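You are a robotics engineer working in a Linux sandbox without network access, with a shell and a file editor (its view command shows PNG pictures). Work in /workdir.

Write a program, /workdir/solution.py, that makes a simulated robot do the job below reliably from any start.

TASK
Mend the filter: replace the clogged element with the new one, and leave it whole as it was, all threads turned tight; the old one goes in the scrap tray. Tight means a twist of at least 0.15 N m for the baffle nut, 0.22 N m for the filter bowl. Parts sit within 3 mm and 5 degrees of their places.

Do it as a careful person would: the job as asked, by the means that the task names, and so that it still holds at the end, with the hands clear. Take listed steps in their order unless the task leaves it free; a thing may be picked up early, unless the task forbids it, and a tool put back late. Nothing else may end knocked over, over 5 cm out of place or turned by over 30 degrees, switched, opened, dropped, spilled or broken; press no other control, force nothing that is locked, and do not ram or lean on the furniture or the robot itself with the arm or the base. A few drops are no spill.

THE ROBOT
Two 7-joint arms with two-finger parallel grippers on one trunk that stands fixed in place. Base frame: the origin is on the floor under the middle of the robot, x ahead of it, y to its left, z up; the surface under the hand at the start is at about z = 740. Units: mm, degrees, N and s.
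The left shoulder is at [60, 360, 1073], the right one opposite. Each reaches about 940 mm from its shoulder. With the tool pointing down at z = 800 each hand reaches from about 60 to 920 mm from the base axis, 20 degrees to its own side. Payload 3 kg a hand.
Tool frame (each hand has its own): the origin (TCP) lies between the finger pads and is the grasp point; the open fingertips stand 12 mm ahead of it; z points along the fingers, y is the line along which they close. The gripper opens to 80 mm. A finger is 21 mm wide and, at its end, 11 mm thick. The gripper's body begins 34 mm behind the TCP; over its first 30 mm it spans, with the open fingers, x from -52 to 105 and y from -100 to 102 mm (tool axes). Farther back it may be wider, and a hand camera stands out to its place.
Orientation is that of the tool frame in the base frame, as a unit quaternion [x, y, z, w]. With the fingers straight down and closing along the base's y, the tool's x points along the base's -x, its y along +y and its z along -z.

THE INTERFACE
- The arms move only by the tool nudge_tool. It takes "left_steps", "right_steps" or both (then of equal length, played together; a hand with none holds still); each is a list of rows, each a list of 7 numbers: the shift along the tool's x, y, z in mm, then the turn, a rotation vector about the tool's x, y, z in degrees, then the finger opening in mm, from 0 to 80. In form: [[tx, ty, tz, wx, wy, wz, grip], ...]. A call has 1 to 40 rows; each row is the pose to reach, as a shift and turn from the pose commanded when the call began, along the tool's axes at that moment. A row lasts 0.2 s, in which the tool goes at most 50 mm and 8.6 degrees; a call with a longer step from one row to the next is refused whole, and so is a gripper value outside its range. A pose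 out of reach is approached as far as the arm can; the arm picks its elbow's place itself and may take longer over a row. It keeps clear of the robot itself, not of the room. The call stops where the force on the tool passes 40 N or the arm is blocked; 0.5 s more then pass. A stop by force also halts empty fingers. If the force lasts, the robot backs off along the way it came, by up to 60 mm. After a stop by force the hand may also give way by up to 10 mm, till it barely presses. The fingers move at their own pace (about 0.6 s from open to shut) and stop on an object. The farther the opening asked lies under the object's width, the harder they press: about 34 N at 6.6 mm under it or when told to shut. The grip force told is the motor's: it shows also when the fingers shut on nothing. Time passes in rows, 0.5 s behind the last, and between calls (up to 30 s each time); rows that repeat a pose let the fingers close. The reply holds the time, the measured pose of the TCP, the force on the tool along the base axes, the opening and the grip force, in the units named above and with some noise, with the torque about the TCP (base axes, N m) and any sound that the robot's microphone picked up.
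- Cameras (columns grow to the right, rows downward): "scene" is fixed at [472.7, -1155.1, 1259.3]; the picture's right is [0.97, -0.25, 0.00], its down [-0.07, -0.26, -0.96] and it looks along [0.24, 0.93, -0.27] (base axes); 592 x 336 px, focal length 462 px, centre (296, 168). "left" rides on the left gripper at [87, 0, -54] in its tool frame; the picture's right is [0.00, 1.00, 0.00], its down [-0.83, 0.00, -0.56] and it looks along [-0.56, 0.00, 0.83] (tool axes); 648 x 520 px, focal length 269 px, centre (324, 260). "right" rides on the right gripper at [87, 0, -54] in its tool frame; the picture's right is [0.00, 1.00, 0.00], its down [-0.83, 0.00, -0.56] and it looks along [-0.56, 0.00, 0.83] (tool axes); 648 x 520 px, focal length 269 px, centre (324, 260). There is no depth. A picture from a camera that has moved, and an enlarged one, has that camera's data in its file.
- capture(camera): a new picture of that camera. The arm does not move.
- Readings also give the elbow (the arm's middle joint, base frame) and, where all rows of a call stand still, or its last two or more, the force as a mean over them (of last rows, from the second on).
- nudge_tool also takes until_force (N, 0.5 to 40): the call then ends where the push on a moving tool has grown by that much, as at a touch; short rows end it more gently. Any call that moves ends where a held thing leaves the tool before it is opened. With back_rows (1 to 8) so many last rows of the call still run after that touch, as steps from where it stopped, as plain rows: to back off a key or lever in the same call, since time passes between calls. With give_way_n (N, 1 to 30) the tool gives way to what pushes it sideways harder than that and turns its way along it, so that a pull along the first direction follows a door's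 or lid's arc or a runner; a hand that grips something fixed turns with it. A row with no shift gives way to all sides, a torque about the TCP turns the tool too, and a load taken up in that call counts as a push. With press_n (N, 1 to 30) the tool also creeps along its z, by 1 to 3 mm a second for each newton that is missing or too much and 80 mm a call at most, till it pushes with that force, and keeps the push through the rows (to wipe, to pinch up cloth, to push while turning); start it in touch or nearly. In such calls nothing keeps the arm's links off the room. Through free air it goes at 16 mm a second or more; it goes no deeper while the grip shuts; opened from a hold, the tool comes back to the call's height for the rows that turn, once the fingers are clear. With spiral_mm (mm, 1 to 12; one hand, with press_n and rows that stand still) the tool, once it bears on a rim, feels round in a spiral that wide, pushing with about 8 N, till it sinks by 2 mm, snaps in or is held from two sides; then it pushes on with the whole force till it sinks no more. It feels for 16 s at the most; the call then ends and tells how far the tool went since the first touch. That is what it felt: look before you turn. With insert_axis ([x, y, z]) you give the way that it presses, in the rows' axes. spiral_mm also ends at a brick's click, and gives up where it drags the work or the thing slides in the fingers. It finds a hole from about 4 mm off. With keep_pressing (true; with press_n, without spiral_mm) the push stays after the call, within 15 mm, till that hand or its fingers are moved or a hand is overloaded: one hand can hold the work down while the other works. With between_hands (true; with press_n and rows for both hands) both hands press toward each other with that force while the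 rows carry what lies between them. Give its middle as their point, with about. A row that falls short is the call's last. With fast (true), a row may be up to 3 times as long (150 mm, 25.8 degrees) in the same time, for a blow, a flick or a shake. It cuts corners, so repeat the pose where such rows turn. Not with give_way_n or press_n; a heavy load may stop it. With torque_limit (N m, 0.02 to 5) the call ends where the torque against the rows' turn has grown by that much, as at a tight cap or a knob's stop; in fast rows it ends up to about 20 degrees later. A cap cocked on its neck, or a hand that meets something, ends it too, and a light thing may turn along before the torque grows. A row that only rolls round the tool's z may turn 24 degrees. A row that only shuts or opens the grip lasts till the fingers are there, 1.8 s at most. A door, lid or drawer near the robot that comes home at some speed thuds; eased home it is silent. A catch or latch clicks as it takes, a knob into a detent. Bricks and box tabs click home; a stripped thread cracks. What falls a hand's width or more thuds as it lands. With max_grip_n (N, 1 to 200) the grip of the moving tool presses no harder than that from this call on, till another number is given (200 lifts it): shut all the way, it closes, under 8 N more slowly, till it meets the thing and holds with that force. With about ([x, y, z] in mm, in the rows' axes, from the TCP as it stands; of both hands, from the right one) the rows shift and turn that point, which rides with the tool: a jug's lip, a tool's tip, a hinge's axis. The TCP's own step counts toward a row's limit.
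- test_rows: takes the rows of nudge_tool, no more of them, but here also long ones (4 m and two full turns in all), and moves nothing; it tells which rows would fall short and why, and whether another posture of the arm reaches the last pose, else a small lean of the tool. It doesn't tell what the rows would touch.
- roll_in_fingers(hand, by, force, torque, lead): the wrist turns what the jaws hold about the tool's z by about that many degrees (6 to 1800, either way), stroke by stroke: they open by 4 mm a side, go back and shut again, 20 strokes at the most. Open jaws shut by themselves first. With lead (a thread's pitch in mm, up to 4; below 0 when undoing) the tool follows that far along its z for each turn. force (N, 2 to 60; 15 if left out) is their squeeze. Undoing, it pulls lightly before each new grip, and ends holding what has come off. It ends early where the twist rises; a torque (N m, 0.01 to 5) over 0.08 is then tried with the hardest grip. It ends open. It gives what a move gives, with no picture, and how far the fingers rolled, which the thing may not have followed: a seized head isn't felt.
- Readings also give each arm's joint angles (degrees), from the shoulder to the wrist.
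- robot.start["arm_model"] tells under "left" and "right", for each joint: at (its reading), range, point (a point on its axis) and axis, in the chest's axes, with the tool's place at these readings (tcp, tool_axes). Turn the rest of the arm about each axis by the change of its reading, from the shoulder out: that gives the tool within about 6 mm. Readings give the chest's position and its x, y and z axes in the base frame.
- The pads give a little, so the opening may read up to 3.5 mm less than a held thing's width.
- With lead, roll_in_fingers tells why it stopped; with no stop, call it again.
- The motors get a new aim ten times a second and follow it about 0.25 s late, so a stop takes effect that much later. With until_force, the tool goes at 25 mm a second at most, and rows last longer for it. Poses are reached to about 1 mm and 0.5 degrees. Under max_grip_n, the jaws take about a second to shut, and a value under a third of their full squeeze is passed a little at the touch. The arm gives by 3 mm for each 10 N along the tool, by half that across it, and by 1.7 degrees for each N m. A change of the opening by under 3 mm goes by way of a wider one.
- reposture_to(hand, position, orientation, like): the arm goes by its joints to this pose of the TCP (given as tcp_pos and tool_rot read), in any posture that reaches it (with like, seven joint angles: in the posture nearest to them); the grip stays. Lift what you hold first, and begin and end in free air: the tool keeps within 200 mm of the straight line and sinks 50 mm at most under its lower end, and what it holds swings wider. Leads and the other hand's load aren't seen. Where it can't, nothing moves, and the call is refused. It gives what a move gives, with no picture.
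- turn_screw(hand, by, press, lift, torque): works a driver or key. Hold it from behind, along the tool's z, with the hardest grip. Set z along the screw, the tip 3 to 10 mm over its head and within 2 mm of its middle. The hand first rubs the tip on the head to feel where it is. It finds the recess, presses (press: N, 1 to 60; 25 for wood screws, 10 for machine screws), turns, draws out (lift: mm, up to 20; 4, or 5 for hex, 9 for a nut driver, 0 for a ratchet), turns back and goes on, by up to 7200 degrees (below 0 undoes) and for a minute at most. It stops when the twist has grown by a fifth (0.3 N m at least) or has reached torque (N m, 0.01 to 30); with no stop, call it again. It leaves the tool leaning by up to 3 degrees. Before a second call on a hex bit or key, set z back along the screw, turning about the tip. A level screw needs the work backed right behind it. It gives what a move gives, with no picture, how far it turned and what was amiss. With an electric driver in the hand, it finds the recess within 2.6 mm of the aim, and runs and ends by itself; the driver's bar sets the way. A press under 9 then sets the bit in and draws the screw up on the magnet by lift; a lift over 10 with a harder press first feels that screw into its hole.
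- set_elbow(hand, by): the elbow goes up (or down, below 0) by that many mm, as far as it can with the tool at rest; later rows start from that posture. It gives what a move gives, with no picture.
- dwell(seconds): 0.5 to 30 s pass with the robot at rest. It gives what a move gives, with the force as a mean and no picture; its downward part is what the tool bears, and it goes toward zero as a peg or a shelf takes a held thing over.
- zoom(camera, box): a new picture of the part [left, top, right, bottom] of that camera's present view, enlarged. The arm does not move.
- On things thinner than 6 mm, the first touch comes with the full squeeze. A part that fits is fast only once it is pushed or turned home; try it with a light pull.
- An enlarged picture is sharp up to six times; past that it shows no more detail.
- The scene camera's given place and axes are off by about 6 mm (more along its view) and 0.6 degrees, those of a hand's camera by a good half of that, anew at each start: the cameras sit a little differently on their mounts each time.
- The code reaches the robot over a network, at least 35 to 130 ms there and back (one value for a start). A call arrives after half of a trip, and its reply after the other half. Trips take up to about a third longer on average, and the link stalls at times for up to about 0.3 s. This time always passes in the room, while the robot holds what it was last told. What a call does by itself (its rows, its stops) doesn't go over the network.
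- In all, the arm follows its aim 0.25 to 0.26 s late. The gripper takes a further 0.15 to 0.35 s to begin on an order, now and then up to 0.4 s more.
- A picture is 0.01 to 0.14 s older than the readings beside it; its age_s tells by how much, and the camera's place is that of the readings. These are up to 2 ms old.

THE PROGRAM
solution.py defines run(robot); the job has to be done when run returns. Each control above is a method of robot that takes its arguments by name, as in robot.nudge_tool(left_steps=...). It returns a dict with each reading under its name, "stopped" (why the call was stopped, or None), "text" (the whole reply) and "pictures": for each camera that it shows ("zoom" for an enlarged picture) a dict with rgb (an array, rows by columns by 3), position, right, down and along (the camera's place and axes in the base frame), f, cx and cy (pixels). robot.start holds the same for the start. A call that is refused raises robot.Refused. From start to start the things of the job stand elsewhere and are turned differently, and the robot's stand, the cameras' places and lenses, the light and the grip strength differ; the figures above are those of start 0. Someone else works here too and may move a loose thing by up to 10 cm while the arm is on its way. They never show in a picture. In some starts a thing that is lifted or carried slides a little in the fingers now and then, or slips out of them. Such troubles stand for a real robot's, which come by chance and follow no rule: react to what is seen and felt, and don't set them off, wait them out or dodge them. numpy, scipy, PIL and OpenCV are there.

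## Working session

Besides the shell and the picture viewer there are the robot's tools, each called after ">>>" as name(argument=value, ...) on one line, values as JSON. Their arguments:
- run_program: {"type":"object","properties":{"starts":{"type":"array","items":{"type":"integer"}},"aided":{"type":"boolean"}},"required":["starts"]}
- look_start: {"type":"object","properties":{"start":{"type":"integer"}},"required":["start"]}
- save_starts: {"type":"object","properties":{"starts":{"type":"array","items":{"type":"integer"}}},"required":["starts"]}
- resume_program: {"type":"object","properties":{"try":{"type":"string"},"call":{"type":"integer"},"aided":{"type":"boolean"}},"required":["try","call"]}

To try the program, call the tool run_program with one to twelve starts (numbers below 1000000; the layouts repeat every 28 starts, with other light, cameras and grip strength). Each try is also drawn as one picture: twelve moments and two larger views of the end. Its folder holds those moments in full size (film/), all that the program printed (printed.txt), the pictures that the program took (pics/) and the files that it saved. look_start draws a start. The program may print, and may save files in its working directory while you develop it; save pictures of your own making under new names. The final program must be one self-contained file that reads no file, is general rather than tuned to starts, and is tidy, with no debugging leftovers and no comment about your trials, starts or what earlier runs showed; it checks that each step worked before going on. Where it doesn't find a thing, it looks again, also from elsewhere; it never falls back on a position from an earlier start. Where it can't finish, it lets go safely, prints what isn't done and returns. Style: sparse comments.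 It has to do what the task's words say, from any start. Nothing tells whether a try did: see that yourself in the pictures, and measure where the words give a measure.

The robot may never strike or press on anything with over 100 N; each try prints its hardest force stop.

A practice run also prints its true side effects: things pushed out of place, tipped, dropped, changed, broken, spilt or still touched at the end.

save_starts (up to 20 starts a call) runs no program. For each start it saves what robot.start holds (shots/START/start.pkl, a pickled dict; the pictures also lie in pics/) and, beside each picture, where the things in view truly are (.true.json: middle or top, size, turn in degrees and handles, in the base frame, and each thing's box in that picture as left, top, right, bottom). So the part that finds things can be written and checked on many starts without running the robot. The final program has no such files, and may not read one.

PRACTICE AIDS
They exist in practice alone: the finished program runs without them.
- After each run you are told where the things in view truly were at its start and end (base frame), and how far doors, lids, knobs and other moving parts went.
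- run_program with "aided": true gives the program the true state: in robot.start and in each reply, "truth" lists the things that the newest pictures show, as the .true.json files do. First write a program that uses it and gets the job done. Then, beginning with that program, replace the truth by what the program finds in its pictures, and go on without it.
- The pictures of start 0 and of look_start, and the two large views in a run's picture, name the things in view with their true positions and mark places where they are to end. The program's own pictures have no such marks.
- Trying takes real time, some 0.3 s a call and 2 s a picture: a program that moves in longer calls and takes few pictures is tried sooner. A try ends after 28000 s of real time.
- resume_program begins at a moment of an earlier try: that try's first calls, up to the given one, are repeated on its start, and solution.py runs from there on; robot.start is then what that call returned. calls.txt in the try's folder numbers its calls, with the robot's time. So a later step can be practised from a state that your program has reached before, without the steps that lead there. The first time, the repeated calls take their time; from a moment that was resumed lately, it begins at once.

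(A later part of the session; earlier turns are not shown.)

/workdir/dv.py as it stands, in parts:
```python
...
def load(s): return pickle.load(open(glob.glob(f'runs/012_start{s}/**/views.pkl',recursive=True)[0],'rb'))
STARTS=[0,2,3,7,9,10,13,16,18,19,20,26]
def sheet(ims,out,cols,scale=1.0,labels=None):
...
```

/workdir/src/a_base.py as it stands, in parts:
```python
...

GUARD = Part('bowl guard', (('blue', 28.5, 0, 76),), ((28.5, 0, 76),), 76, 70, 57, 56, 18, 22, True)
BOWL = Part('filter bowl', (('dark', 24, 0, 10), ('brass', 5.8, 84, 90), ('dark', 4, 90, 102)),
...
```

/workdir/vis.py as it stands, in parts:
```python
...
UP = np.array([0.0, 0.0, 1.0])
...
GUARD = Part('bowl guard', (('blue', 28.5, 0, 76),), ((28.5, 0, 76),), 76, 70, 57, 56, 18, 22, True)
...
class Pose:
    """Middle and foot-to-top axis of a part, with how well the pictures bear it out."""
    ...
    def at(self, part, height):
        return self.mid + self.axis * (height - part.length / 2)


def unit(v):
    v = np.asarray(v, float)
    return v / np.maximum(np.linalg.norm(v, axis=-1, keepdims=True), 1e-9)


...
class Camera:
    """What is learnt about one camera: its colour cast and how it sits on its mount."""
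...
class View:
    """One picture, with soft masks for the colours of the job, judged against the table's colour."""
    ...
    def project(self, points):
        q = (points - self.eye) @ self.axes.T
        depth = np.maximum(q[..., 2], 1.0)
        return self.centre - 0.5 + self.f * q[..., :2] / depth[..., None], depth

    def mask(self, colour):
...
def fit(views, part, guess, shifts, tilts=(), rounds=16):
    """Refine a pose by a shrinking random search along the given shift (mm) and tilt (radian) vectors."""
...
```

```bash
cd /workdir && cat src/b_vision.py && cat /tmp/t1.py && cat dv.py && cat tab.py && python3 tab.py
```

```text
# ---------------------------------------------------------------- pictures

class Camera:
    """What is learnt about one camera: its colour cast and how it sits on its mount."""

    def __init__(self):
        self.cast = None
        self.shift = np.zeros(3)
        self.turn = np.zeros(3)


class View:
    """One picture, with soft masks for the colours of the job, judged against the table's colour."""

    def __init__(self, pic, camera, opening=None):
        self.camera, self.opening = camera, opening
        self.f, self.centre = float(pic['f']), np.array([pic['cx'], pic['cy']], float)
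        self.given_eye = np.array(pic['position'], float)
        self.given_axes = np.array([pic['right'], pic['down'], pic['along']], float)
        self.aim()
        self.masks = {}
        logs = np.log(cv2.GaussianBlur(pic['rgb'].astype(np.float32), (0, 0), 0.8) + 2)
        self.size = np.array(logs.shape[1::-1])
        tint = logs[..., [0, 2]] - logs[..., [1]]
        light = logs.mean(-1)
        if camera.cast is None:
            camera.cast = self.table_tint(tint)
        self.u, self.v = np.moveaxis(tint - camera.cast, -1, 0)
        bare = np.hypot(self.u, self.v) < 0.04
        self.light = light - (np.median(light[bare]) if bare.mean() > 0.04 else np.median(light))

    def table_tint(self, tint):
        x, y = np.mgrid[560:900:5, -400:250:5]
        uv, _ = self.project(np.dstack([x, y, np.full(x.shape, TABLE)]).reshape(-1, 3))
        uv = uv[np.all((uv > 0) & (uv < self.size - 1), axis=1)].astype(int)
        seen = tint[uv[:, 1], uv[:, 0]]
        cast = np.median(seen, axis=0)
        return np.median(seen[np.linalg.norm(seen - cast, axis=1) < 0.08], axis=0).astype(np.float32)

    def aim(self):
        self.eye = self.given_eye + self.camera.shift @ self.given_axes
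        self.axes = Rot.from_rotvec(self.camera.turn).as_matrix().T @ self.given_axes

    def project(self, points):
        q = (points - self.eye) @ self.axes.T
        depth = np.maximum(q[..., 2], 1.0)
        return self.centre - 0.5 + self.f * q[..., :2] / depth[..., None], depth

    def mask(self, colour):
        if colour not in self.masks:
            u, v, light = self.u, self.v, self.light
            grey = np.hypot(u - 0.11, v + 0.15)
            self.masks[colour] = {
                'table': lambda: ramp(np.hypot(u, v), 0.085, 0.055) * ramp(light, -1.0, -0.8),
                'blue': lambda: ramp(v - u, 0.25, 0.5) * ramp(v, 0.1, 0.2),
                'red': lambda: ramp(u + v, 0.3, 0.6) * ramp(u, 0.5, 0.7),
                'green': lambda: ramp(-u, 0.1, 0.25) * ramp(-v, 0.25, 0.45),
                'white': lambda: ramp(u - v, 0.07, 0.19) * ramp(grey, 0.2, 0.14) * ramp(light, -1.15, -0.85),
                'brown': lambda: ramp(u - v, 0.35, 0.65) * ramp(u + v, 0.5, 0.25) * ramp(light, 0.0, -0.25)
                * ramp(u, 0.15, 0.25),
                'brass': lambda: ramp(-v, 0.35, 0.6) * ramp(u, 0.0, 0.12) * ramp(u + v, 0.0, -0.2),
                'dark': lambda: ramp(light, -0.45, -0.85) * ramp(grey, 0.45, 0.3),
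            }[colour]().astype(np.float32)
        return self.masks[colour]

    def sample(self, image, uv, outside=0.0):
        flat = np.clip(uv, -9, 9999).astype(np.float32).reshape(-1, 2)
        pad = np.zeros((-len(flat) % 1024, 2), np.float32)
        out = cv2.remap(image, np.vstack([flat, pad]).reshape(-1, 1024, 2), None, cv2.INTER_LINEAR,
                        borderMode=cv2.BORDER_CONSTANT, borderValue=outside)
        return out.ravel()[:len(flat)].reshape(uv.shape[:-1])

    def colour_at(self, colour, points, outside=0.0):
        return self.sample(self.mask(colour), self.project(points)[0], outside)


ARC = np.linspace(-1, 1, 19)
SIDE = np.linspace(0, 1, 14)[1:-1]
ALONG = np.concatenate([0 * ARC, SIDE, 0 * ARC + 1, SIDE[::-1]])


def outline_score(view, part, mids, axes, gap):
    """For many poses at once: the share of the part's outline that has its colour within and not without."""
    foot = mids - axes * part.length / 2
    sight = view.eye - foot
    height = np.sum(sight * axes, axis=1, keepdims=True)
    across = sight - height * axes
    e1 = unit(across)
    frame = np.stack([e1, np.cross(axes, e1), axes], axis=1)
    gap = max(gap, 0.9 * norm(sight[0]) / view.f)
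    score = total = 0.0
    for colour, radius, z0, z1 in part.look:
        half = np.arccos(np.clip(radius / np.maximum(np.linalg.norm(across, axis=1, keepdims=True), 1e-6), 0, 1))
        near, far = half * ARC, np.pi - (np.pi - half) * ARC
        angle = np.hstack([np.where(height < z0, far, near), half + 0 * SIDE,
                           np.where(height > z1, far, near)[:, ::-1], -half + 0 * SIDE])
        ring = np.stack([np.cos(angle), np.sin(angle), 0 * angle], axis=-1)
        edge = foot[:, None] + (ring * radius + np.outer(z0 + ALONG * (z1 - z0), UP)) @ frame
        out = (ring + np.outer(2 * ALONG - 1, UP)) @ frame
        inner, depth = view.project(edge - out * min(gap, 0.6 * radius, 0.5 * (z1 - z0)))
        outer, _ = view.project(edge + out * min(gap, 0.6 * radius, 0.5 * (z1 - z0)))
        weight = np.linalg.norm(np.roll(inner + outer, 1, axis=1) - np.roll(inner + outer, -1, axis=1), axis=-1)
        inside = view.sample(view.mask(colour), inner, 0.5)
        outside = view.sample(view.mask(colour), outer, 0.5)
        score = score + np.sum(weight * (inside - outside - 0.2 * (1 - inside)), axis=1)
        total = total + weight.sum(axis=1)
    return score / np.maximum(total, 1e-6)


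def support(views, part, pose, gap=1.0):
    return float(np.mean([outline_score(v, part, pose.mid[None], pose.axis[None], gap)[0] for v in views]))


def fit(views, part, guess, shifts, tilts=(), rounds=16):
    """Refine a pose by a shrinking random search along the given shift (mm) and tilt (radian) vectors."""
    shifts, tilts = np.reshape(shifts, (-1, 3)), np.reshape(tilts, (-1, 3))
    k, n = len(shifts), len(shifts) + len(tilts)
    rng = np.random.default_rng(0)
    mean, cov = np.zeros(n), np.eye(n)

    def poses(x):
        return guess.mid + x[:, :k] @ shifts, unit(guess.axis + x[:, k:] @ tilts)

    gap = min(4.0, 0.8 * np.linalg.norm(shifts, axis=1).max())
    for gap in np.geomspace(gap, 0.3, rounds):
        x = rng.multivariate_normal(mean, cov, 50 * n)
        x[0] = mean
        mids, axes = poses(x)
        best = x[np.argsort(-sum(outline_score(v, part, mids, axes, gap) for v in views))[:6 * n]]
        cov = 0.25 * cov + 0.75 * (best - mean).T @ (best - mean) / len(best)
        mean = best.mean(axis=0)
    pose = Pose(*(a[0] for a in poses(mean[None])))
    if part.either_way and pose.axis @ guess.axis < 0:
        pose.axis = -pose.axis
    pose.score = support(views, part, pose)
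    return pose


def fit_free(views, part, guess, spread=4.0, tilt=0.15):
    a = unit(np.cross(guess.axis, [0.6, 0.7, 0.39]))
    return fit(views, part, guess, spread * np.eye(3), tilt * np.array([a, np.cross(guess.axis, a)]), 20)


def calibrate(views, guard):
    """Solve for the guard's place and the hand cameras' mounts from where each picture puts the guard."""
    cameras = list({id(v.camera): v.camera for v in views}.values())
    n = 3 + 6 * len(cameras)
    prior = np.diag([0.01, 0.01, 2.0] + ([1 / 3.0] * 3 + [1 / 0.006] * 3) * len(cameras))
    rows, sums = [prior], [prior @ np.r_[guard.mid, np.zeros(n - 3)]]
    for view in views:
        seen = fit([view], GUARD, guard, 5 * np.eye(3), rounds=22)
        if seen.score < 0.45:
            continue
        q = view.axes @ (seen.mid - view.eye)
        sight = unit(seen.mid - view.eye)
        weight = (np.eye(3) - np.outer(sight, sight)) / 0.6 + np.outer(sight, sight) / (0.6 + (norm(q) / 220) ** 2)
        row = np.zeros((3, n))
        k = 3 + 6 * cameras.index(view.camera)
        row[:, :3] = np.eye(3)
        row[:, k:k + 3] = -view.given_axes.T
        row[:, k + 3:k + 6] = -view.given_axes.T @ np.cross(np.eye(3), q).T
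        rows.append(weight @ row)
        sums.append(weight @ (view.given_eye + q @ view.given_axes))
    x = np.linalg.lstsq(np.vstack(rows), np.concatenate(sums), rcond=None)[0]
    for k, camera in enumerate(cameras):
        camera.shift, camera.turn = x[3 + 6 * k:6 + 6 * k], x[6 + 6 * k:9 + 6 * k]
    return x[:3], len(rows) - 1

import sys,time; sys.path.insert(0,'/workdir')
from dv import *
from vis import *
np.set_printoptions(precision=2,suppress=True,linewidth=220)
for s in STARTS:
    V=load(s); T={}
    for x in V:
        for t in x[3]: T[t['name']]=t
    F=np.array(T['bowl guard']['centre'])
    cams={k:Camera() for k in('scene','left','right')}
    views={}
    for tag,side,pic,tr,_ in V: views[tag+side[0]]=View(pic,cams[side])
    t=time.time()
    zs=[v for k,v in views.items() if 'z' in k]
    P,n=calibrate(zs,Pose(F+[3,-3,0],UP))
    for v in views.values(): v.aim()
    print(s,P-F,n,'R',cams['right'].shift,np.degrees(cams['right'].turn),'L',cams['left'].shift,np.degrees(cams['left'].turn),round(time.time()-t,1))
    fs=[fit([v],GUARD,Pose(F,UP),3*np.eye(3)) for v in zs]
    print('    ',*[np.r_[f.mid-F,f.score].round(1) for f in fs])
import pickle,glob,numpy as np,cv2
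def load(s): return pickle.load(open(glob.glob(f'runs/012_start{s}/**/views.pkl',recursive=True)[0],'rb'))
STARTS=[0,2,3,7,9,10,13,16,18,19,20,26]
def sheet(ims,out,cols,scale=1.0,labels=None):
    ims=[i if i.ndim==3 else np.dstack([i]*3) for i in ims]
    ims=[(np.clip(i,0,1)*255).astype(np.uint8) if i.dtype!=np.uint8 else i for i in ims]
    ims=[cv2.resize(i,None,fx=scale,fy=scale,interpolation=cv2.INTER_AREA if scale<1 else cv2.INTER_CUBIC) for i in ims]
    h=max(i.shape[0] for i in ims);w=max(i.shape[1] for i in ims)
    M=np.zeros((((len(ims)+cols-1)//cols)*h,cols*w,3),np.uint8)
    for k,i in enumerate(ims):
        r,c=divmod(k,cols);M[r*h:r*h+i.shape[0],c*w:c*w+i.shape[1]]=i[...,::-1]
        if labels: cv2.putText(M,str(labels[k]),(c*w+3,r*h+14),cv2.FONT_HERSHEY_SIMPLEX,0.45,(0,255,255),1)
    cv2.imwrite(out,M)
import json,pickle,sys,glob
import numpy as np
for s in range(28):
    th={}
    for f in glob.glob(f'shots/{s}/pics/*.true.json'):
        for t in json.load(open(f))['things']: th[t['name']]=t
    d=pickle.load(open(f'shots/{s}/start.pkl','rb'))
    def g(n):
        t=th.get(n)
        if not t: return '-'
        return f"{[int(x) for x in t.get('centre',t.get('top'))]} y{t['yaw']:.0f} t{t.get('tilt')}"
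    print(s,'bowl',g('filter bowl'),'new',g('new element'),'blk',g('spares block'),'tray',g('scrap tray'),'L',d['left_tcp_pos'],'R',d['right_tcp_pos'],d['chest position'])
    print('     ',[ (n,[int(x) for x in t.get('centre',t.get('top'))]) for n,t in th.items() if n not in('filter bowl','new element','spares block','scrap tray','flt scrap','baffle nut','bowl guard','clogged element')], th['filter bowl']['size'], th['new element']['size'])
0 bowl [730, -90, 847] y-90 t0 new [690, -162, 764] y-51 t37 blk [674, -205, 751] y-130 t0 tray [830, 100, 755] y-90 t0 L [589.8, 188.1, 1059.4] R [524.6, -300.0, 1078.4] [-0.3, -0.5, 1072.1]
      [('front cap', [689, -485, 766]), ('black barrel', [802, -473, 809]), ('buffer ring', [695, -555, 766]), ('barrel board', [740, -510, 752])] [48.0, 48.0, 102.0] [27.0, 27.0, 36.0]
1 bowl [730, -90, 847] y-90 t0 new [701, -2, 758] y-149 t0 blk [820, -270, 751] y-90 t0 tray [830, 100, 755] y-90 t0 L [542.7, 158.0, 1050.3] R [643.2, -257.2, 1122.6] [0.1, 0.1, 1073.7]
      [('black barrel', [802, -473, 809]), ('front cap', [689, -485, 766])] [48.0, 48.0, 102.0] [27.0, 27.0, 36.0]
2 bowl [730, -40, 847] y-90 t0 new [794, -71, 758] y174 t0 blk - tray - L [498.2, 246.9, 1120.6] R [499.8, -189.7, 1118.3] [0.3, -0.4, 1072.1]
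      [] [48.0, 48.0, 102.0] [27.0, 27.0, 36.0]
3 bowl [730, -40, 847] y-90 t0 new [888, -249, 758] y47 t0 blk - tray [830, 150, 755] y-90 t0 L [574.4, 222.8, 1053.1] R [454.3, -264.1, 1131.6] [0.5, 0.1, 1073.4]
      [] [48.0, 48.0, 102.0] [27.0, 27.0, 36.0]
4 bowl [730, -90, 847] y-90 t0 new [796, -113, 758] y-145 t0 blk [820, -270, 751] y-90 t0 tray [830, 100, 755] y-90 t0 L [641.7, 192.1, 1050.6] R [526.1, -245.5, 1080.2] [-1.7, 0.8, 1074.5]
      [('front cap', [689, -485, 766]), ('black barrel', [802, -473, 809])] [48.0, 48.0, 102.0] [27.0, 27.0, 36.0]
5 bowl [730, -90, 847] y-90 t0 new [840, -326, 758] y-15 t0 blk [820, -270, 751] y-90 t0 tray [830, 100, 755] y-90 t0 L [674.5, 137.3, 1116.2] R [579.9, -278.6, 1109.7] [0.5, 0.7, 1072.5]
      [('front cap', [689, -485, 766]), ('black barrel', [802, -473, 809])] [48.0, 48.0, 102.0] [27.0, 27.0, 36.0]
6 bowl [730, -90, 847] y-90 t0 new [666, -64, 758] y-132 t0 blk [820, -270, 751] y-90 t0 tray [830, 100, 755] y-90 t0 L [548.0, 152.0, 1038.7] R [570.6, -344.1, 1112.6] [-0.5, 0.6, 1074.1]
      [('front cap', [689, -485, 766]), ('black barrel', [802, -473, 809]), ('buffer ring', [695, -555, 766]), ('barrel board', [740, -510, 752]), ('piston rod', [802, -552, 843])] [48.0, 48.0, 102.0] [27.0, 27.0, 36.0]
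7 bowl [730, 10, 847] y-90 t0 new [907, -214, 758] y-90 t0 blk [820, -170, 751] y-90 t0 tray - L [486.3, 167.0, 1037.5] R [550.7, -270.8, 1065.7] [0.6, 0.1, 1073.3]
      [('front cap', [689, -385, 766]), ('black barrel', [802, -373, 809]), ('buffer ring', [695, -455, 766]), ('barrel board', [740, -410, 752]), ('piston rod', [802, -452, 843])] [48.0, 48.0, 102.0] [27.0, 27.0, 36.0]
8 bowl [730, -40, 847] y-90 t0 new [727, -239, 758] y-151 t0 blk [820, -220, 751] y-90 t0 tray [830, 150, 755] y-90 t0 L [518.9, 232.0, 1050.1] R [623.2, -286.8, 1098.2] [-0.1, 0.8, 1073.9]
      [('black barrel', [802, -423, 809]), ('front cap', [689, -435, 766]), ('buffer ring', [695, -505, 766]), ('piston rod', [802, -502, 843]), ('barrel board', [740, -460, 752])] [48.0, 48.0, 102.0] [27.0, 27.0, 36.0]
9 bowl [730, -90, 847] y-90 t0 new [741, -171, 758] y120 t0 blk - tray [830, 100, 755] y-90 t0 L [648.3, 166.8, 1043.2] R [494.8, -208.7, 1062.6] [-0.8, -0.0, 1071.8]
      [] [48.0, 48.0, 102.0] [27.0, 27.0, 36.0]
10 bowl [730, -90, 847] y-90 t0 new [810, -181, 772] y45 t0 blk - tray - L [486.3, 211.3, 1067.4] R [604.2, -319.2, 1118.6] [-0.4, -0.1, 1073.1]
      [('front cap', [689, -485, 766]), ('black barrel', [802, -473, 809]), ('buffer ring', [695, -555, 766]), ('barrel board', [740, -510, 752]), ('piston rod', [802, -552, 843])] [48.0, 48.0, 102.0] [27.0, 27.0, 36.0]
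11 bowl [730, 10, 847] y-90 t0 new [834, -88, 758] y153 t0 blk [820, -170, 751] y-90 t0 tray [830, 200, 755] y-90 t0 L [597.6, 277.8, 1066.7] R [552.9, -161.3, 1037.8] [-1.2, 0.6, 1073.1]
      [('front cap', [689, -385, 766]), ('black barrel', [802, -373, 809]), ('buffer ring', [695, -455, 766]), ('barrel board', [740, -410, 752]), ('piston rod', [802, -452, 843])] [48.0, 48.0, 102.0] [27.0, 27.0, 36.0]
12 bowl [730, 10, 847] y-90 t0 new [730, -169, 758] y75 t0 blk - tray - L [501.3, 190.7, 1065.7] R [493.1, -190.2, 1122.8] [-0.2, -0.5, 1073.5]
      [] [48.0, 48.0, 102.0] [27.0, 27.0, 36.0]
13 bowl [730, -90, 847] y-90 t0 new [652, -104, 752] y80 t90 blk [820, -270, 751] y-90 t0 tray [830, 100, 755] y-90 t0 L [558.1, 236.4, 1047.8] R [570.4, -303.0, 1119.4] [-0.1, 0.9, 1072.7]
      [('front cap', [689, -485, 766]), ('black barrel', [802, -473, 809])] [48.0, 48.0, 102.0] [27.0, 27.0, 36.0]
14 bowl [730, 10, 847] y-90 t0 new [815, -52, 758] y-150 t0 blk [820, -170, 751] y-90 t0 tray - L [477.5, 231.4, 1072.3] R [616.0, -255.1, 1072.1] [-0.3, -0.1, 1074.2]
      [('front cap', [689, -385, 766]), ('black barrel', [802, -373, 809]), ('buffer ring', [695, -455, 766]), ('barrel board', [740, -410, 752]), ('piston rod', [802, -452, 843]), ('rear cap', [693, -580, 837])] [48.0, 48.0, 102.0] [27.0, 27.0, 36.0]
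15 bowl [730, 10, 847] y-90 t0 new [734, -142, 758] y5 t0 blk [820, -170, 751] y-90 t0 tray - L [584.7, 211.9, 1132.7] R [506.9, -229.7, 1062.7] [0.6, 0.5, 1072.7]
      [('front cap', [689, -385, 766]), ('black barrel', [802, -373, 809]), ('buffer ring', [695, -455, 766]), ('barrel board', [740, -410, 752])] [48.0, 48.0, 102.0] [27.0, 27.0, 36.0]
16 bowl [730, -40, 847] y-90 t0 new [651, -177, 752] y-111 t90 blk [722, -194, 751] y-116 t0 tray - L [526.9, 144.7, 1129.1] R [478.0, -187.5, 1050.9] [1.1, 0.5, 1073.1]
      [('front cap', [689, -435, 766])] [48.0, 48.0, 102.0] [27.0, 27.0, 36.0]
17 bowl [730, 10, 847] y-90 t0 new [784, -246, 758] y-23 t0 blk - tray - L [616.1, 222.5, 1123.8] R [589.5, -323.6, 1117.1] [1.2, 0.7, 1072.5]
      [('front cap', [689, -385, 766]), ('black barrel', [802, -373, 809]), ('buffer ring', [695, -455, 766]), ('piston rod', [802, -452, 843]), ('barrel board', [740, -410, 752]), ('rear cap', [693, -580, 837])] [48.0, 48.0, 102.0] [27.0, 27.0, 36.0]
18 bowl [730, 10, 847] y-90 t0 new [803, -263, 758] y34 t0 blk [820, -170, 751] y-90 t0 tray - L [499.5, 175.8, 1102.7] R [549.1, -294.4, 1055.0] [0.2, -0.5, 1073.1]
      [('front cap', [689, -385, 766]), ('black barrel', [802, -373, 809]), ('buffer ring', [695, -455, 766]), ('barrel board', [740, -410, 752]), ('piston rod', [802, -452, 843]), ('rear cap', [693, -580, 837])] [48.0, 48.0, 102.0] [27.0, 27.0, 36.0]
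19 bowl [730, 10, 847] y-90 t0 new [708, 105, 758] y164 t0 blk [820, -170, 751] y-90 t0 tray [830, -36, 755] y-93 t0 L [601.8, 308.1, 1122.4] R [645.1, -254.1, 1069.4] [1.0, 0.1, 1073.3]
      [('black barrel', [802, -373, 809]), ('front cap', [689, -385, 766]), ('piston rod', [802, -452, 843]), ('buffer ring', [695, -455, 766]), ('barrel board', [740, -410, 752]), ('rear cap', [693, -580, 837])] [48.0, 48.0, 102.0] [27.0, 27.0, 36.0]
20 bowl [730, -140, 847] y-90 t0 new [685, -62, 758] y-23 t0 blk [820, -320, 751] y-90 t0 tray - L [507.0, 136.5, 1119.0] R [552.8, -327.7, 1107.2] [-0.1, 0.2, 1073.1]
      [('front cap', [689, -535, 766]), ('black barrel', [802, -523, 809])] [48.0, 48.0, 102.0] [27.0, 27.0, 36.0]
21 bowl [730, 10, 847] y-90 t0 new [789, -64, 758] y-96 t0 blk [820, -170, 751] y-90 t0 tray - L [483.7, 252.0, 1128.8] R [549.6, -212.2, 1058.0] [0.6, 0.1, 1072.4]
      [('front cap', [689, -385, 766]), ('black barrel', [802, -373, 809]), ('buffer ring', [695, -455, 766]), ('barrel board', [740, -410, 752]), ('piston rod', [802, -452, 843])] [48.0, 48.0, 102.0] [27.0, 27.0, 36.0]
22 bowl [730, -90, 847] y-90 t0 new [802, -72, 758] y136 t0 blk - tray - L [545.4, 261.4, 1110.7] R [511.5, -272.4, 1099.4] [-0.3, 1.4, 1073.1]
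      [('front cap', [689, -485, 766])] [48.0, 48.0, 102.0] [27.0, 27.0, 36.0]
23 bowl [730, -90, 847] y-90 t0 new [802, -124, 758] y155 t0 blk - tray - L [501.1, 134.4, 1143.1] R [476.1, -278.0, 1096.2] [0.8, -0.4, 1072.8]
      [('front cap', [689, -485, 766])] [48.0, 48.0, 102.0] [27.0, 27.0, 36.0]
24 bowl [730, 10, 847] y-90 t0 new [720, -127, 758] y-61 t0 blk - tray - L [581.6, 264.6, 1141.4] R [633.5, -275.6, 1145.7] [0.9, -0.0, 1074.2]
      [('black barrel', [802, -373, 809]), ('front cap', [689, -385, 766]), ('piston rod', [802, -452, 843]), ('buffer ring', [695, -455, 766]), ('barrel board', [740, -410, 752])] [48.0, 48.0, 102.0] [27.0, 27.0, 36.0]
25 bowl [730, -40, 847] y-90 t0 new [823, -296, 758] y160 t0 blk - tray - L [535.5, 188.8, 1141.7] R [520.2, -228.3, 1125.9] [-0.4, -0.6, 1072.8]
      [('front cap', [689, -435, 766])] [48.0, 48.0, 102.0] [27.0, 27.0, 36.0]
26 bowl [730, -90, 847] y-90 t0 new [731, -207, 772] y-38 t0 blk [754, -233, 751] y-113 t0 tray - L [488.1, 167.4, 1110.8] R [563.1, -325.0, 1068.3] [-0.1, 1.1, 1072.4]
      [('front cap', [689, -485, 766]), ('black barrel', [802, -473, 809]), ('buffer ring', [695, -555, 766]), ('barrel board', [740, -510, 752]), ('piston rod', [802, -552, 843])] [48.0, 48.0, 102.0] [27.0, 27.0, 36.0]
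27 bowl [730, -90, 847] y-90 t0 new [830, -171, 758] y-128 t0 blk - tray [830, 100, 755] y-90 t0 L [613.1, 205.4, 1120.2] R [535.9, -238.2, 1131.9] [-0.1, 0.2, 1073.7]
      [] [48.0, 48.0, 102.0] [27.0, 27.0, 36.0]
```

```bash
cd /workdir && cat src/a_base.py src/b_vision.py > vis.py && python3 /tmp/t1.py; cat e9.py e10.py; nproc; free -g
```

```text
0 [ 0.85  0.14 -0.13] 6 R [ 0.66  0.07 -7.27] [ 0.12 -0.99 -0.16] L [-3.19  0.51  1.79] [-0.25  0.21 -0.16] 0.4
     [ 5.2  8.2 -7.6  0.7] [ 3.2 -4.7 -5.4  0.7] [ 2.8 -5.2 -4.   0.7] [ 1.6 -0.2 -1.9  0.7] [ 0.8 -0.5 -0.6  0.8] [ 0.   0.7 -0.1  0.7]
2 [-0.23  0.37 -0.18] 6 R [ 1.57  1.77 -5.01] [ 0.1  -0.48 -0.29] L [-2.37 -2.59 -3.62] [-0.19  0.36  0.08] 0.6
     [ 2.9  6.  -5.4  0.7] [ 1.6 -3.7 -4.3  0.7] [ 1.7 -2.8 -0.4  0.5] [-0.1  0.8 -1.3  0.7] [ 0.   0.1 -0.6  0.8] [-1.   0.7 -0.2  0.8]
3 [-0.15 -0.2  -0.32] 6 R [ 4.85 -0.93 -7.26] [ 0.15 -0.69 -0.11] L [-1.25 -1.3  -8.56] [-0.09  0.03  0.51] 0.6
     [ 3.3  6.1 -5.9  0.7] [ 4.1 -6.2 -7.3  0.8] [ 1.5 -4.9 -4.1  0.6] [-0.2 -1.2 -0.3  0.7] [-0.7  0.  -1.   0.8] [-0.5  0.4 -1.8  0.7]
7 [-0.15 -0.58 -0.08] 6 R [ 3.59  3.14 -2.98] [-0.01 -0.49 -0.2 ] L [-1.32 -2.78 -0.07] [-0.06  0.41  0.19] 0.4
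     [ 3.4  5.7 -5.9  0.7] [ 2.5 -5.5 -5.1  0.7] [ 1.5 -3.5 -1.   0.6] [ 0.  -0.9 -0.1  0.8] [-0.7 -0.6 -0.7  0.8] [-0.2  0.1 -0.2  0.7]
9 [-0.13 -0.24 -0.07] 6 R [ 0.58 -1.64 -1.32] [ 0.09 -0.89  0.01] L [ 2.07 -0.04 -2.63] [-0.32  0.6  -0.12] 0.6
     [ 3.4  6.8 -5.6  0.6] [ 1.8 -4.4 -4.3  0.7] [ 1.2 -2.2  0.3  0.5] [-0.2 -0.8 -1.   0.6] [-0.   0.4 -0.7  0.8] [0.6 0.1 0.7 0.7]
10 [-0.01  0.82 -0.22] 6 R [ 1.02  4.61 -3.65] [-0.28 -0.47  0.22] L [-2.2   0.97 -2.27] [-0.24  0.03 -0.17] 0.4
     [ 2.7  6.1 -5.3  0.7] [ 2.6 -3.8 -5.6  0.7] [ 1.5 -3.6 -3.5  0.7] [-0.1  0.2 -1.   0.7] [-0.1  1.   0.7  0.9] [-0.3  1.  -1.6  0.8]
13 [ 0.02  0.76 -0.05] 6 R [ 5.11 -2.77 -4.25] [ 0.26 -0.47 -0.19] L [ 1.86 -0.18 -0.08] [-0.28  0.61 -0.2 ] 0.5
     [ 3.   5.9 -4.6  0.7] [ 1.9 -3.4 -4.2  0.7] [ 1.2 -0.6  1.   0.5] [-0.   0.8 -1.1  0.6] [0.2 0.5 0.5 0.8] [-0.6  0.9 -0.7  0.7]
16 [ 0.46  0.36 -0.18] 6 R [-0.31  1.72 -5.89] [ 0.06 -0.43 -0.22] L [-0.57  0.03 -0.4 ] [-0.22  0.27 -0.28] 0.4
     [ 6.1  9.8 -9.7  0.6] [ 2.9 -4.3 -5.4  0.7] [ 2.9 -8.6 -8.   0.4] [ 0.4  0.9 -0.1  0.7] [ 0.8  0.3 -0.9  0.8] [-0.2  0.6 -0.5  0.8]
18 [-0.24  0.41 -0.14] 6 R [-2.42  0.96 -5.78] [-0.01 -0.43 -0.02] L [-1.28 -2.06 -1.12] [-0.1   0.16 -0.49] 0.4
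     [ 2.6  5.6 -5.2  0.7] [ 1.6 -3.5 -4.7  0.7] [ 1.1 -2.4 -0.2  0.6] [-0.2  0.5 -0.5  0.7] [-0.   0.9 -0.6  0.8] [-0.4  0.6 -0.4  0.8]
19 [-0.1   0.9  -0.02] 6 R [3.1  0.29 2.38] [-0.08 -0.5   0.12] L [-1.53  1.32 -2.22] [-0.36  0.28 -0.13] 0.5
     [  5.3  11.2 -10.5   0.6] [ 3.5 -5.8 -7.4  0.7] [ 2.  -5.2 -4.1  0.5] [-0.6  0.5 -0.6  0.8] [-0.1  1.2  0.9  0.7] [ 0.2  1.  -0.3  0.7]
20 [ 0.66 -0.7  -0.14] 6 R [ 1.18 -0.73 -5.95] [ 0.23 -0.77 -0.32] L [-0.65  0.85 -0.32] [-0.31  0.49  0.27] 0.6
     [ 4.2  5.6 -5.6  0.7] [ 1.5 -3.1 -2.1  0.7] [ 2.8 -6.9 -4.9  0.6] [ 0.8 -1.2 -0.2  0.7] [ 0.3 -0.7 -0.8  0.8] [-0.  -0.1 -1.7  0.7]
26 [-0.65 -0.16 -0.23] 6 R [ 2.37  0.59 -7.88] [ 0.13 -0.55 -0.19] L [-1.21 -2.36 -3.45] [-0.12  0.35  0.25] 0.5
     [ 2.1  4.8 -4.7  0.7] [ 2.2 -5.3 -5.6  0.7] [ 1.9 -7.9 -6.   0.6] [-0.5 -0.7 -1.8  0.6] [-0.9 -0.3 -0.1  0.8] [-1.1  0.4 -0.8  0.8]
import pickle
def run(robot):
    R = Arm(robot, 'right'); L = Arm(robot, 'left')
    T={t['name']:t for t in robot.start['truth']}
    F=np.array(T['bowl guard']['centre'][:2]); G=[*F,834]
    out=[]
    def shot(tag,side,zoom=0):
        rep=robot.capture(camera=side); pic=rep['pictures'][side]; out.append((tag,side,pic,rep['truth'],rep[side+'_tcp_pos'] if side+'_tcp_pos' in rep else None))
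        if zoom:
            u,v=proj(pic,G); h=zoom*pic['f']/np.linalg.norm(np.array(G)-pic['position']); 
            u=np.clip(u,h*1.25,648-h*1.25); v=np.clip(v,h,520-h)
            rep=robot.zoom(camera=side,box=[int(u-h*1.25),int(v-h),int(u+h*1.25),int(v+h)]); out.append((tag+'z',side,rep['pictures']['zoom'],rep['truth'],None))
    for k,p in robot.start['pictures'].items(): out.append(('start',k,p,robot.start['truth'],None))
    R.go([660,F[1]-260,1050],hold=1); shot('s1','right',70)
    L.go([660,F[1]+220,1050],hold=1); shot('s2','left',70)
    L.go([690,F[1]+150,950],yaw=-80,hold=1); shot('s3','left',70)
    L.go([480,400,1080],yaw=0)
    R.go([660,F[1],1050],hold=1); shot('s4','right',0)
    for yaw in (-60,60,180):
        R.go([*F,950],yaw=yaw,hold=1); shot(f'c{yaw}','right',70)
    pickle.dump(out,open('views.pkl','wb'))
import pickle
def run(robot):
    R = Arm(robot, 'right'); L = Arm(robot, 'left')
    sc=robot.start['pictures']['scene']; c=np.array(sc['position']); print(c)
    P=np.array([680,-250,930.]); d=P-c; az=np.degrees(np.arctan2(d[1],d[0])); out=[]
    for yaw,g in ((az-90,80),(az,80),(az,27)):
        R.go(P,yaw=yaw,grip=g,hold=3); u,v=proj(sc,P+[0,0,55]); h=100*sc['f']/np.linalg.norm(d)
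        v=max(v,h)
        rep=robot.zoom(camera='scene',box=[int(u-h*1.76),int(v-h),int(u+h*1.76),int(v+h)])
        out.append((rep['pictures']['zoom'],R.measured()))
    pickle.dump(out,open('hand.pkl','wb'))
2
               total        used        free      shared  buff/cache   available
Mem:               3           0           3           0           0           3
Swap:              0           0           0
```

```bash
cd /workdir && cat > /tmp/t2.py <<'EOF'
import sys,time; sys.path.insert(0,'/workdir')
from dv import *
from vis import *
def draw(img,view,part,pose,col,sc=1):
    a=unit(np.cross(pose.axis,[0.6,0.7,0.39]));b=np.cross(pose.axis,a)
    t=np.linspace(0,2*np.pi,48)
    for _,r,z0,z1 in part.look:
        P=np.vstack([pose.at(part,z)+r*(np.outer(np.cos(t),a)+np.outer(np.sin(t),b)) for z in (z0,z1)])
        uv=(view.project(P)[0]+0.5)*sc-0.5
        h=cv2.convexHull((uv*16).astype(np.int32))
        cv2.polylines(img,[h],True,col,1,cv2.LINE_AA,4)
if __name__=='__main__':
  ims=[];lab=[]
  for s in (0,7):
    V=load(s); T={}
    for x in V:
        for t in x[3]: T[t['name']]=t
    F=np.array(T['bowl guard']['centre'])
    print(T['bowl guard'])
    cams={k:Camera() for k in('scene','left','right')}
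    for tag,side,pic,tr,_ in V:
        v=View(pic,cams[side])
        if tag in('s1z','s2z','s3z','c60z'):
            f=fit([v],GUARD,Pose(F,UP),5*np.eye(3),rounds=22)
            im=pic['rgb'].copy(); draw(im,v,GUARD,f,(255,255,0)); ims.append(im); lab.append(f'{s} {tag} {(f.mid-F).round(1)}')
  sheet(ims,'/tmp/o.png',4,0.75,lab)
EOF
python3 /tmp/t2.py
```

```text
{'name': 'bowl guard', 'centre': [730.0, -90.0, 834.0], 'size': [57.0, 57.0, 76.0], 'yaw': -90.0, 'tilt': 0, 'foot_top_z': [796.0, 872.0]}
{'name': 'bowl guard', 'centre': [730.0, 10.0, 834.0], 'size': [57.0, 57.0, 76.0], 'yaw': -90.0, 'tilt': 0, 'foot_top_z': [796.0, 872.0]}
```

View /tmp/o.png

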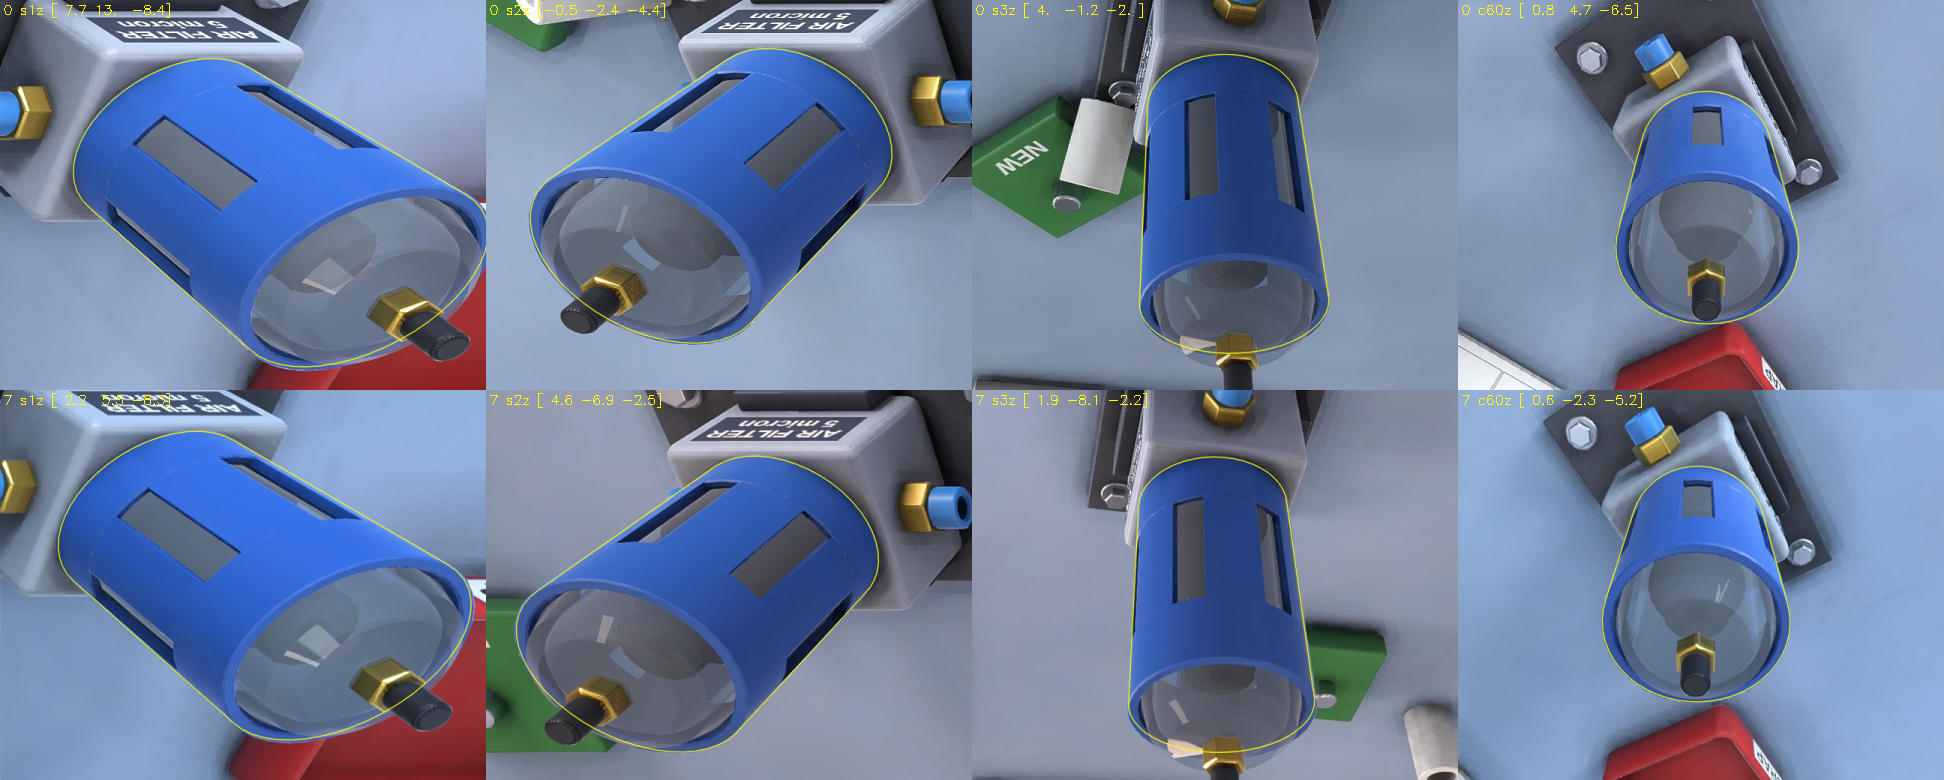

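```bash
cd /workdir && cat > /tmp/t3.py <<'EOF'
import sys,time,dataclasses; sys.path.insert(0,'/workdir')
from dv import *
import vis
from vis import *
np.set_printoptions(precision=2,suppress=True,linewidth=220)
D=[]
for s in STARTS:
    V=load(s); T={}
    for x in V:
        for t in x[3]: T[t['name']]=t
    F=np.array(T['bowl guard']['centre'])
    cams={k:Camera() for k in('scene','left','right')}
    views={}
    for tag,side,pic,tr,_ in V:
        v=View(pic,cams[side])
        if 'z' in tag: v.mask('blue'); v.u=v.v=v.light=None; views[tag]=v
    D.append((F,views))
for look in [(('blue',28.5,0,76),),(('blue',28.5,1,75),),(('blue',28.2,1,75),),(('blue',28.0,0.5,75),),(('blue',28.0,1,74),),(('blue',28.3,0.5,74),)]:
    G=dataclasses.replace(GUARD,look=look)
    E=[]
    for F,views in D:
        e=[]
        for k,v in views.items():
            f=fit([v],G,Pose(F,UP),5*np.eye(3),rounds=22)
            e.append(np.r_[v.axes@(f.mid-F),unit(F-v.eye)@(f.mid-F),f.score])
        E.append(e)
    E=np.array(E)
    print(look); print(np.c_[E.mean(0),E.std(0)])
EOF
python3 /tmp/t3.py
```

```text
(('blue', 28.5, 0, 76),)
[[ 8.65 -0.16  9.28 12.66  0.69  3.01  3.22  2.44  2.83  0.05]
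 [-5.45 -1.45  6.52  8.54  0.73  2.32  2.41  3.91  3.21  0.01]
 [ 0.33  2.12  8.71  8.9   0.6   2.46  2.27  4.77  4.83  0.06]
 [ 0.27 -0.72  5.46  5.5   0.7   2.5   2.56  3.25  3.16  0.05]
 [ 0.33 -0.45  5.11  5.13  0.8   2.03  2.37  2.99  2.99  0.03]
 [-0.34 -0.49  5.54  5.56  0.75  2.31  2.39  3.28  3.23  0.03]]
(('blue', 28.5, 1, 75),)
[[10.35 -1.42 12.95 16.62  0.59  4.33  3.65  4.26  5.54  0.03]
 [-5.75 -2.39  8.2  10.14  0.59  3.18  2.45  5.34  5.28  0.04]
 [ 0.37  2.13 13.58 13.46  0.59  2.49  2.21  5.74  5.68  0.05]
 [ 0.26 -0.3   4.08  4.07  0.69  2.51  2.55  3.18  3.09  0.05]
 [ 0.31 -0.08  3.71  3.7   0.78  2.02  2.33  2.97  2.97  0.03]
 [-0.37 -0.1   4.16  4.14  0.74  2.29  2.4   3.26  3.22  0.02]]
(('blue', 28.2, 1, 75),)
[[ 6.08 -0.52  7.07  9.34  0.63  4.21  3.51  3.95  5.25  0.04]
 [-1.93 -1.11  1.58  2.47  0.71  2.05  2.34  3.87  3.01  0.03]
 [ 0.28  0.93  8.34  8.13  0.58  2.46  2.47  5.96  6.09  0.06]
 [ 0.25 -0.22  2.56  2.56  0.69  2.47  2.55  3.15  3.06  0.05]
 [ 0.31  0.01  2.25  2.24  0.79  2.    2.33  2.96  2.97  0.03]
 [-0.37 -0.02  2.7   2.68  0.74  2.27  2.38  3.25  3.21  0.02]]
(('blue', 28.0, 0.5, 75),)
[[ 3.82  0.28  3.44  5.07  0.68  3.23  3.12  3.04  3.59  0.06]
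 [-1.29 -0.89  0.47  1.18  0.73  2.36  2.38  3.87  3.24  0.01]
 [ 0.09  0.4   3.98  3.86  0.6   2.41  2.36  4.98  5.13  0.06]
 [ 0.26 -0.12  1.74  1.73  0.69  2.47  2.53  3.2   3.11  0.05]
 [ 0.32  0.13  1.42  1.4   0.8   1.99  2.33  2.97  2.97  0.03]
 [-0.36  0.09  1.79  1.76  0.75  2.27  2.37  3.21  3.16  0.03]]
(('blue', 28.0, 1, 74),)
[[ 4.28 -0.29  4.76  6.41  0.61  4.04  3.63  4.85  5.81  0.04]
 [-1.39 -1.39  1.28  1.93  0.63  3.    2.77  3.48  3.52  0.07]
 [ 0.12  0.68  7.54  7.29  0.59  2.43  2.12  4.85  4.67  0.06]
 [ 0.25  0.33  0.47  0.42  0.69  2.46  2.53  3.13  3.04  0.05]
 [ 0.3   0.55  0.15  0.08  0.78  1.98  2.3   2.94  2.94  0.03]
 [-0.38  0.53  0.58  0.51  0.74  2.24  2.36  3.21  3.17  0.02]]
(('blue', 28.3, 0.5, 74),)
[[ 8.24 -0.75  9.71 12.76  0.59  4.28  3.66  4.35  5.59  0.04]
 [-4.52 -1.92  6.09  7.68  0.6   3.11  2.5   4.11  4.09  0.04]
 [ 0.25  1.91 11.41 11.35  0.6   2.43  2.09  5.18  5.07  0.04]
 [ 0.25  0.29  2.14  2.08  0.69  2.49  2.55  3.21  3.11  0.05]
 [ 0.31  0.5   1.78  1.71  0.78  2.01  2.32  2.94  2.94  0.03]
 [-0.37  0.47  2.18  2.1   0.74  2.26  2.39  3.26  3.22  0.02]]
```

```bash
cd /workdir && sed -i "s/^for look in .*/for look in [(('blue',27.8,0,75),),(('blue',27.8,0.3,75.3),),(('blue',27.9,0,75.5),),(('blue',27.9,0.3,75.0),)]:/" /tmp/t3.py && python3 /tmp/t3.py
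```

```text
(('blue', 27.8, 0, 75),)
[[ 2.8   0.69  1.77  3.11  0.71  2.69  3.13  2.74  2.77  0.04]
 [-0.73 -0.72 -0.48  0.07  0.74  2.37  2.36  3.95  3.35  0.01]
 [-0.04 -0.01  0.55  0.5   0.64  2.35  2.01  3.88  3.78  0.06]
 [ 0.27 -0.01  0.94  0.92  0.7   2.46  2.53  3.19  3.1   0.05]
 [ 0.32  0.27  0.48  0.45  0.81  1.98  2.29  2.97  2.96  0.03]
 [-0.36  0.21  0.92  0.88  0.76  2.25  2.33  3.22  3.17  0.03]]
(('blue', 27.8, 0.3, 75.3),)
[[ 2.82  0.53  2.03  3.33  0.71  2.71  3.13  2.79  2.85  0.05]
 [-0.76 -0.89 -0.19  0.34  0.74  2.37  2.37  3.91  3.29  0.01]
 [-0.03 -0.16  0.73  0.62  0.65  2.36  2.07  3.69  3.65  0.06]
 [ 0.28 -0.16  1.13  1.13  0.7   2.45  2.54  3.19  3.1   0.05]
 [ 0.32  0.09  0.75  0.74  0.81  1.98  2.3   2.93  2.93  0.03]
 [-0.37  0.04  1.16  1.15  0.75  2.26  2.33  3.22  3.17  0.03]]
(('blue', 27.9, 0, 75.5),)
[[ 4.1   0.45  3.51  5.29  0.71  2.7   3.16  2.56  2.6   0.04]
 [-1.72 -0.95  1.1   1.95  0.74  2.38  2.38  3.96  3.34  0.01]
 [ 0.01  0.4   2.22  2.22  0.65  2.37  2.06  3.89  3.82  0.06]
 [ 0.27 -0.27  1.98  1.99  0.7   2.48  2.54  3.21  3.12  0.06]
 [ 0.33 -0.    1.54  1.53  0.81  1.98  2.29  2.96  2.95  0.04]
 [-0.35 -0.06  1.94  1.93  0.76  2.26  2.35  3.23  3.19  0.03]]
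(('blue', 27.9, 0.3, 75.0),)
[[ 3.16  0.54  2.39  3.83  0.7   2.9   3.08  2.41  2.72  0.05]
 [-0.98 -0.82 -0.01  0.6   0.74  2.33  2.37  3.88  3.23  0.01]
 [ 0.05 -0.    1.44  1.35  0.61  2.38  2.16  4.24  4.25  0.06]
 [ 0.26 -0.06  1.29  1.27  0.7   2.46  2.52  3.17  3.08  0.05]
 [ 0.33  0.2   0.98  0.95  0.8   1.98  2.31  2.88  2.88  0.03]
 [-0.36  0.14  1.38  1.34  0.75  2.26  2.36  3.23  3.18  0.02]]
```

```bash
cd /workdir && sed -i "s/(('blue', 28.5, 0, 76),), ((28.5/(('blue', 27.8, 0, 75),), ((28.5/" src/a_base.py && cat src/a_base.py src/b_vision.py > vis.py && python3 /tmp/t1.py | grep R; python3 - <<'EOF'
import sys; sys.path.insert(0,'/workdir')
from dv import *
V=load(18)
ims=[x[2]['rgb'] for x in V if 'z' not in x[0] and x[1]!='scene']; lab=[x[0]+x[1] for x in V if 'z' not in x[0] and x[1]!='scene']
sheet(ims[1:],'/tmp/o.png',4,0.7,lab[1:])
EOF
```

```text
0 [0.77 0.26 0.02] 6 R [-0.65 -0.54 -3.29] [ 0.11 -0.58 -0.14] L [-2.67  1.2   4.28] [-0.13  0.06 -0.12] 0.5
2 [-0.28  0.54  0.  ] 6 R [ 0.21  1.11 -1.05] [ 0.07 -0.04 -0.24] L [-1.51 -1.64  0.73] [ 0.05  0.02 -0.  ] 0.3
3 [-0.19 -0.14 -0.2 ] 6 R [ 3.58 -1.47 -3.3 ] [ 0.15 -0.3  -0.11] L [-0.78 -0.94 -7.17] [-0.02 -0.06  0.55] 0.5
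7 [-0.2  -0.47  0.08] 6 R [2.2  2.45 0.97] [-0.02 -0.05 -0.16] L [-0.69 -2.14  2.65] [0.09 0.2  0.16] 0.4
9 [-0.17 -0.16  0.08] 6 R [-0.39 -2.15  2.7 ] [ 0.09 -0.54 -0.01] L [ 2.63  0.68 -0.42] [-0.2   0.43 -0.09] 0.5
10 [-0.11  0.9  -0.09] 6 R [-0.24  3.96  0.21] [-0.29 -0.06  0.25] L [-1.7   1.62 -0.42] [-0.14 -0.11 -0.13] 0.4
13 [-0.06  0.9   0.12] 6 R [ 3.82 -3.33 -0.5 ] [ 0.23 -0.07 -0.16] L [2.73 0.69 3.96] [-0.04  0.29 -0.25] 0.5
16 [ 0.41  0.43 -0.05] 6 R [-1.19  1.18 -1.76] [ 0.09 -0.11 -0.29] L [-0.08  0.73  1.16] [-0.14  0.15 -0.22] 0.4
18 [-0.3   0.57  0.02] 6 R [-3.66  0.32 -1.75] [-0.03 -0.01  0.02] L [-0.39 -1.26  2.16] [ 0.09 -0.12 -0.55] 0.4
19 [-0.18  0.98  0.11] 6 R [ 2.09 -0.23  6.43] [-0.06 -0.16  0.09] L [-1.05  1.93 -0.58] [-0.28  0.16 -0.09] 0.5
20 [ 0.6  -0.62  0.02] 6 R [-0.11 -1.3  -2.09] [ 0.22 -0.36 -0.31] L [0.03 1.58 3.14] [-0.11  0.22  0.22] 0.4
26 [-0.73 -0.04 -0.07] 6 R [ 1.   -0.04 -3.81] [ 0.11 -0.12 -0.17] L [-0.59 -1.73 -0.57] [0.04 0.14 0.23] 0.4
```

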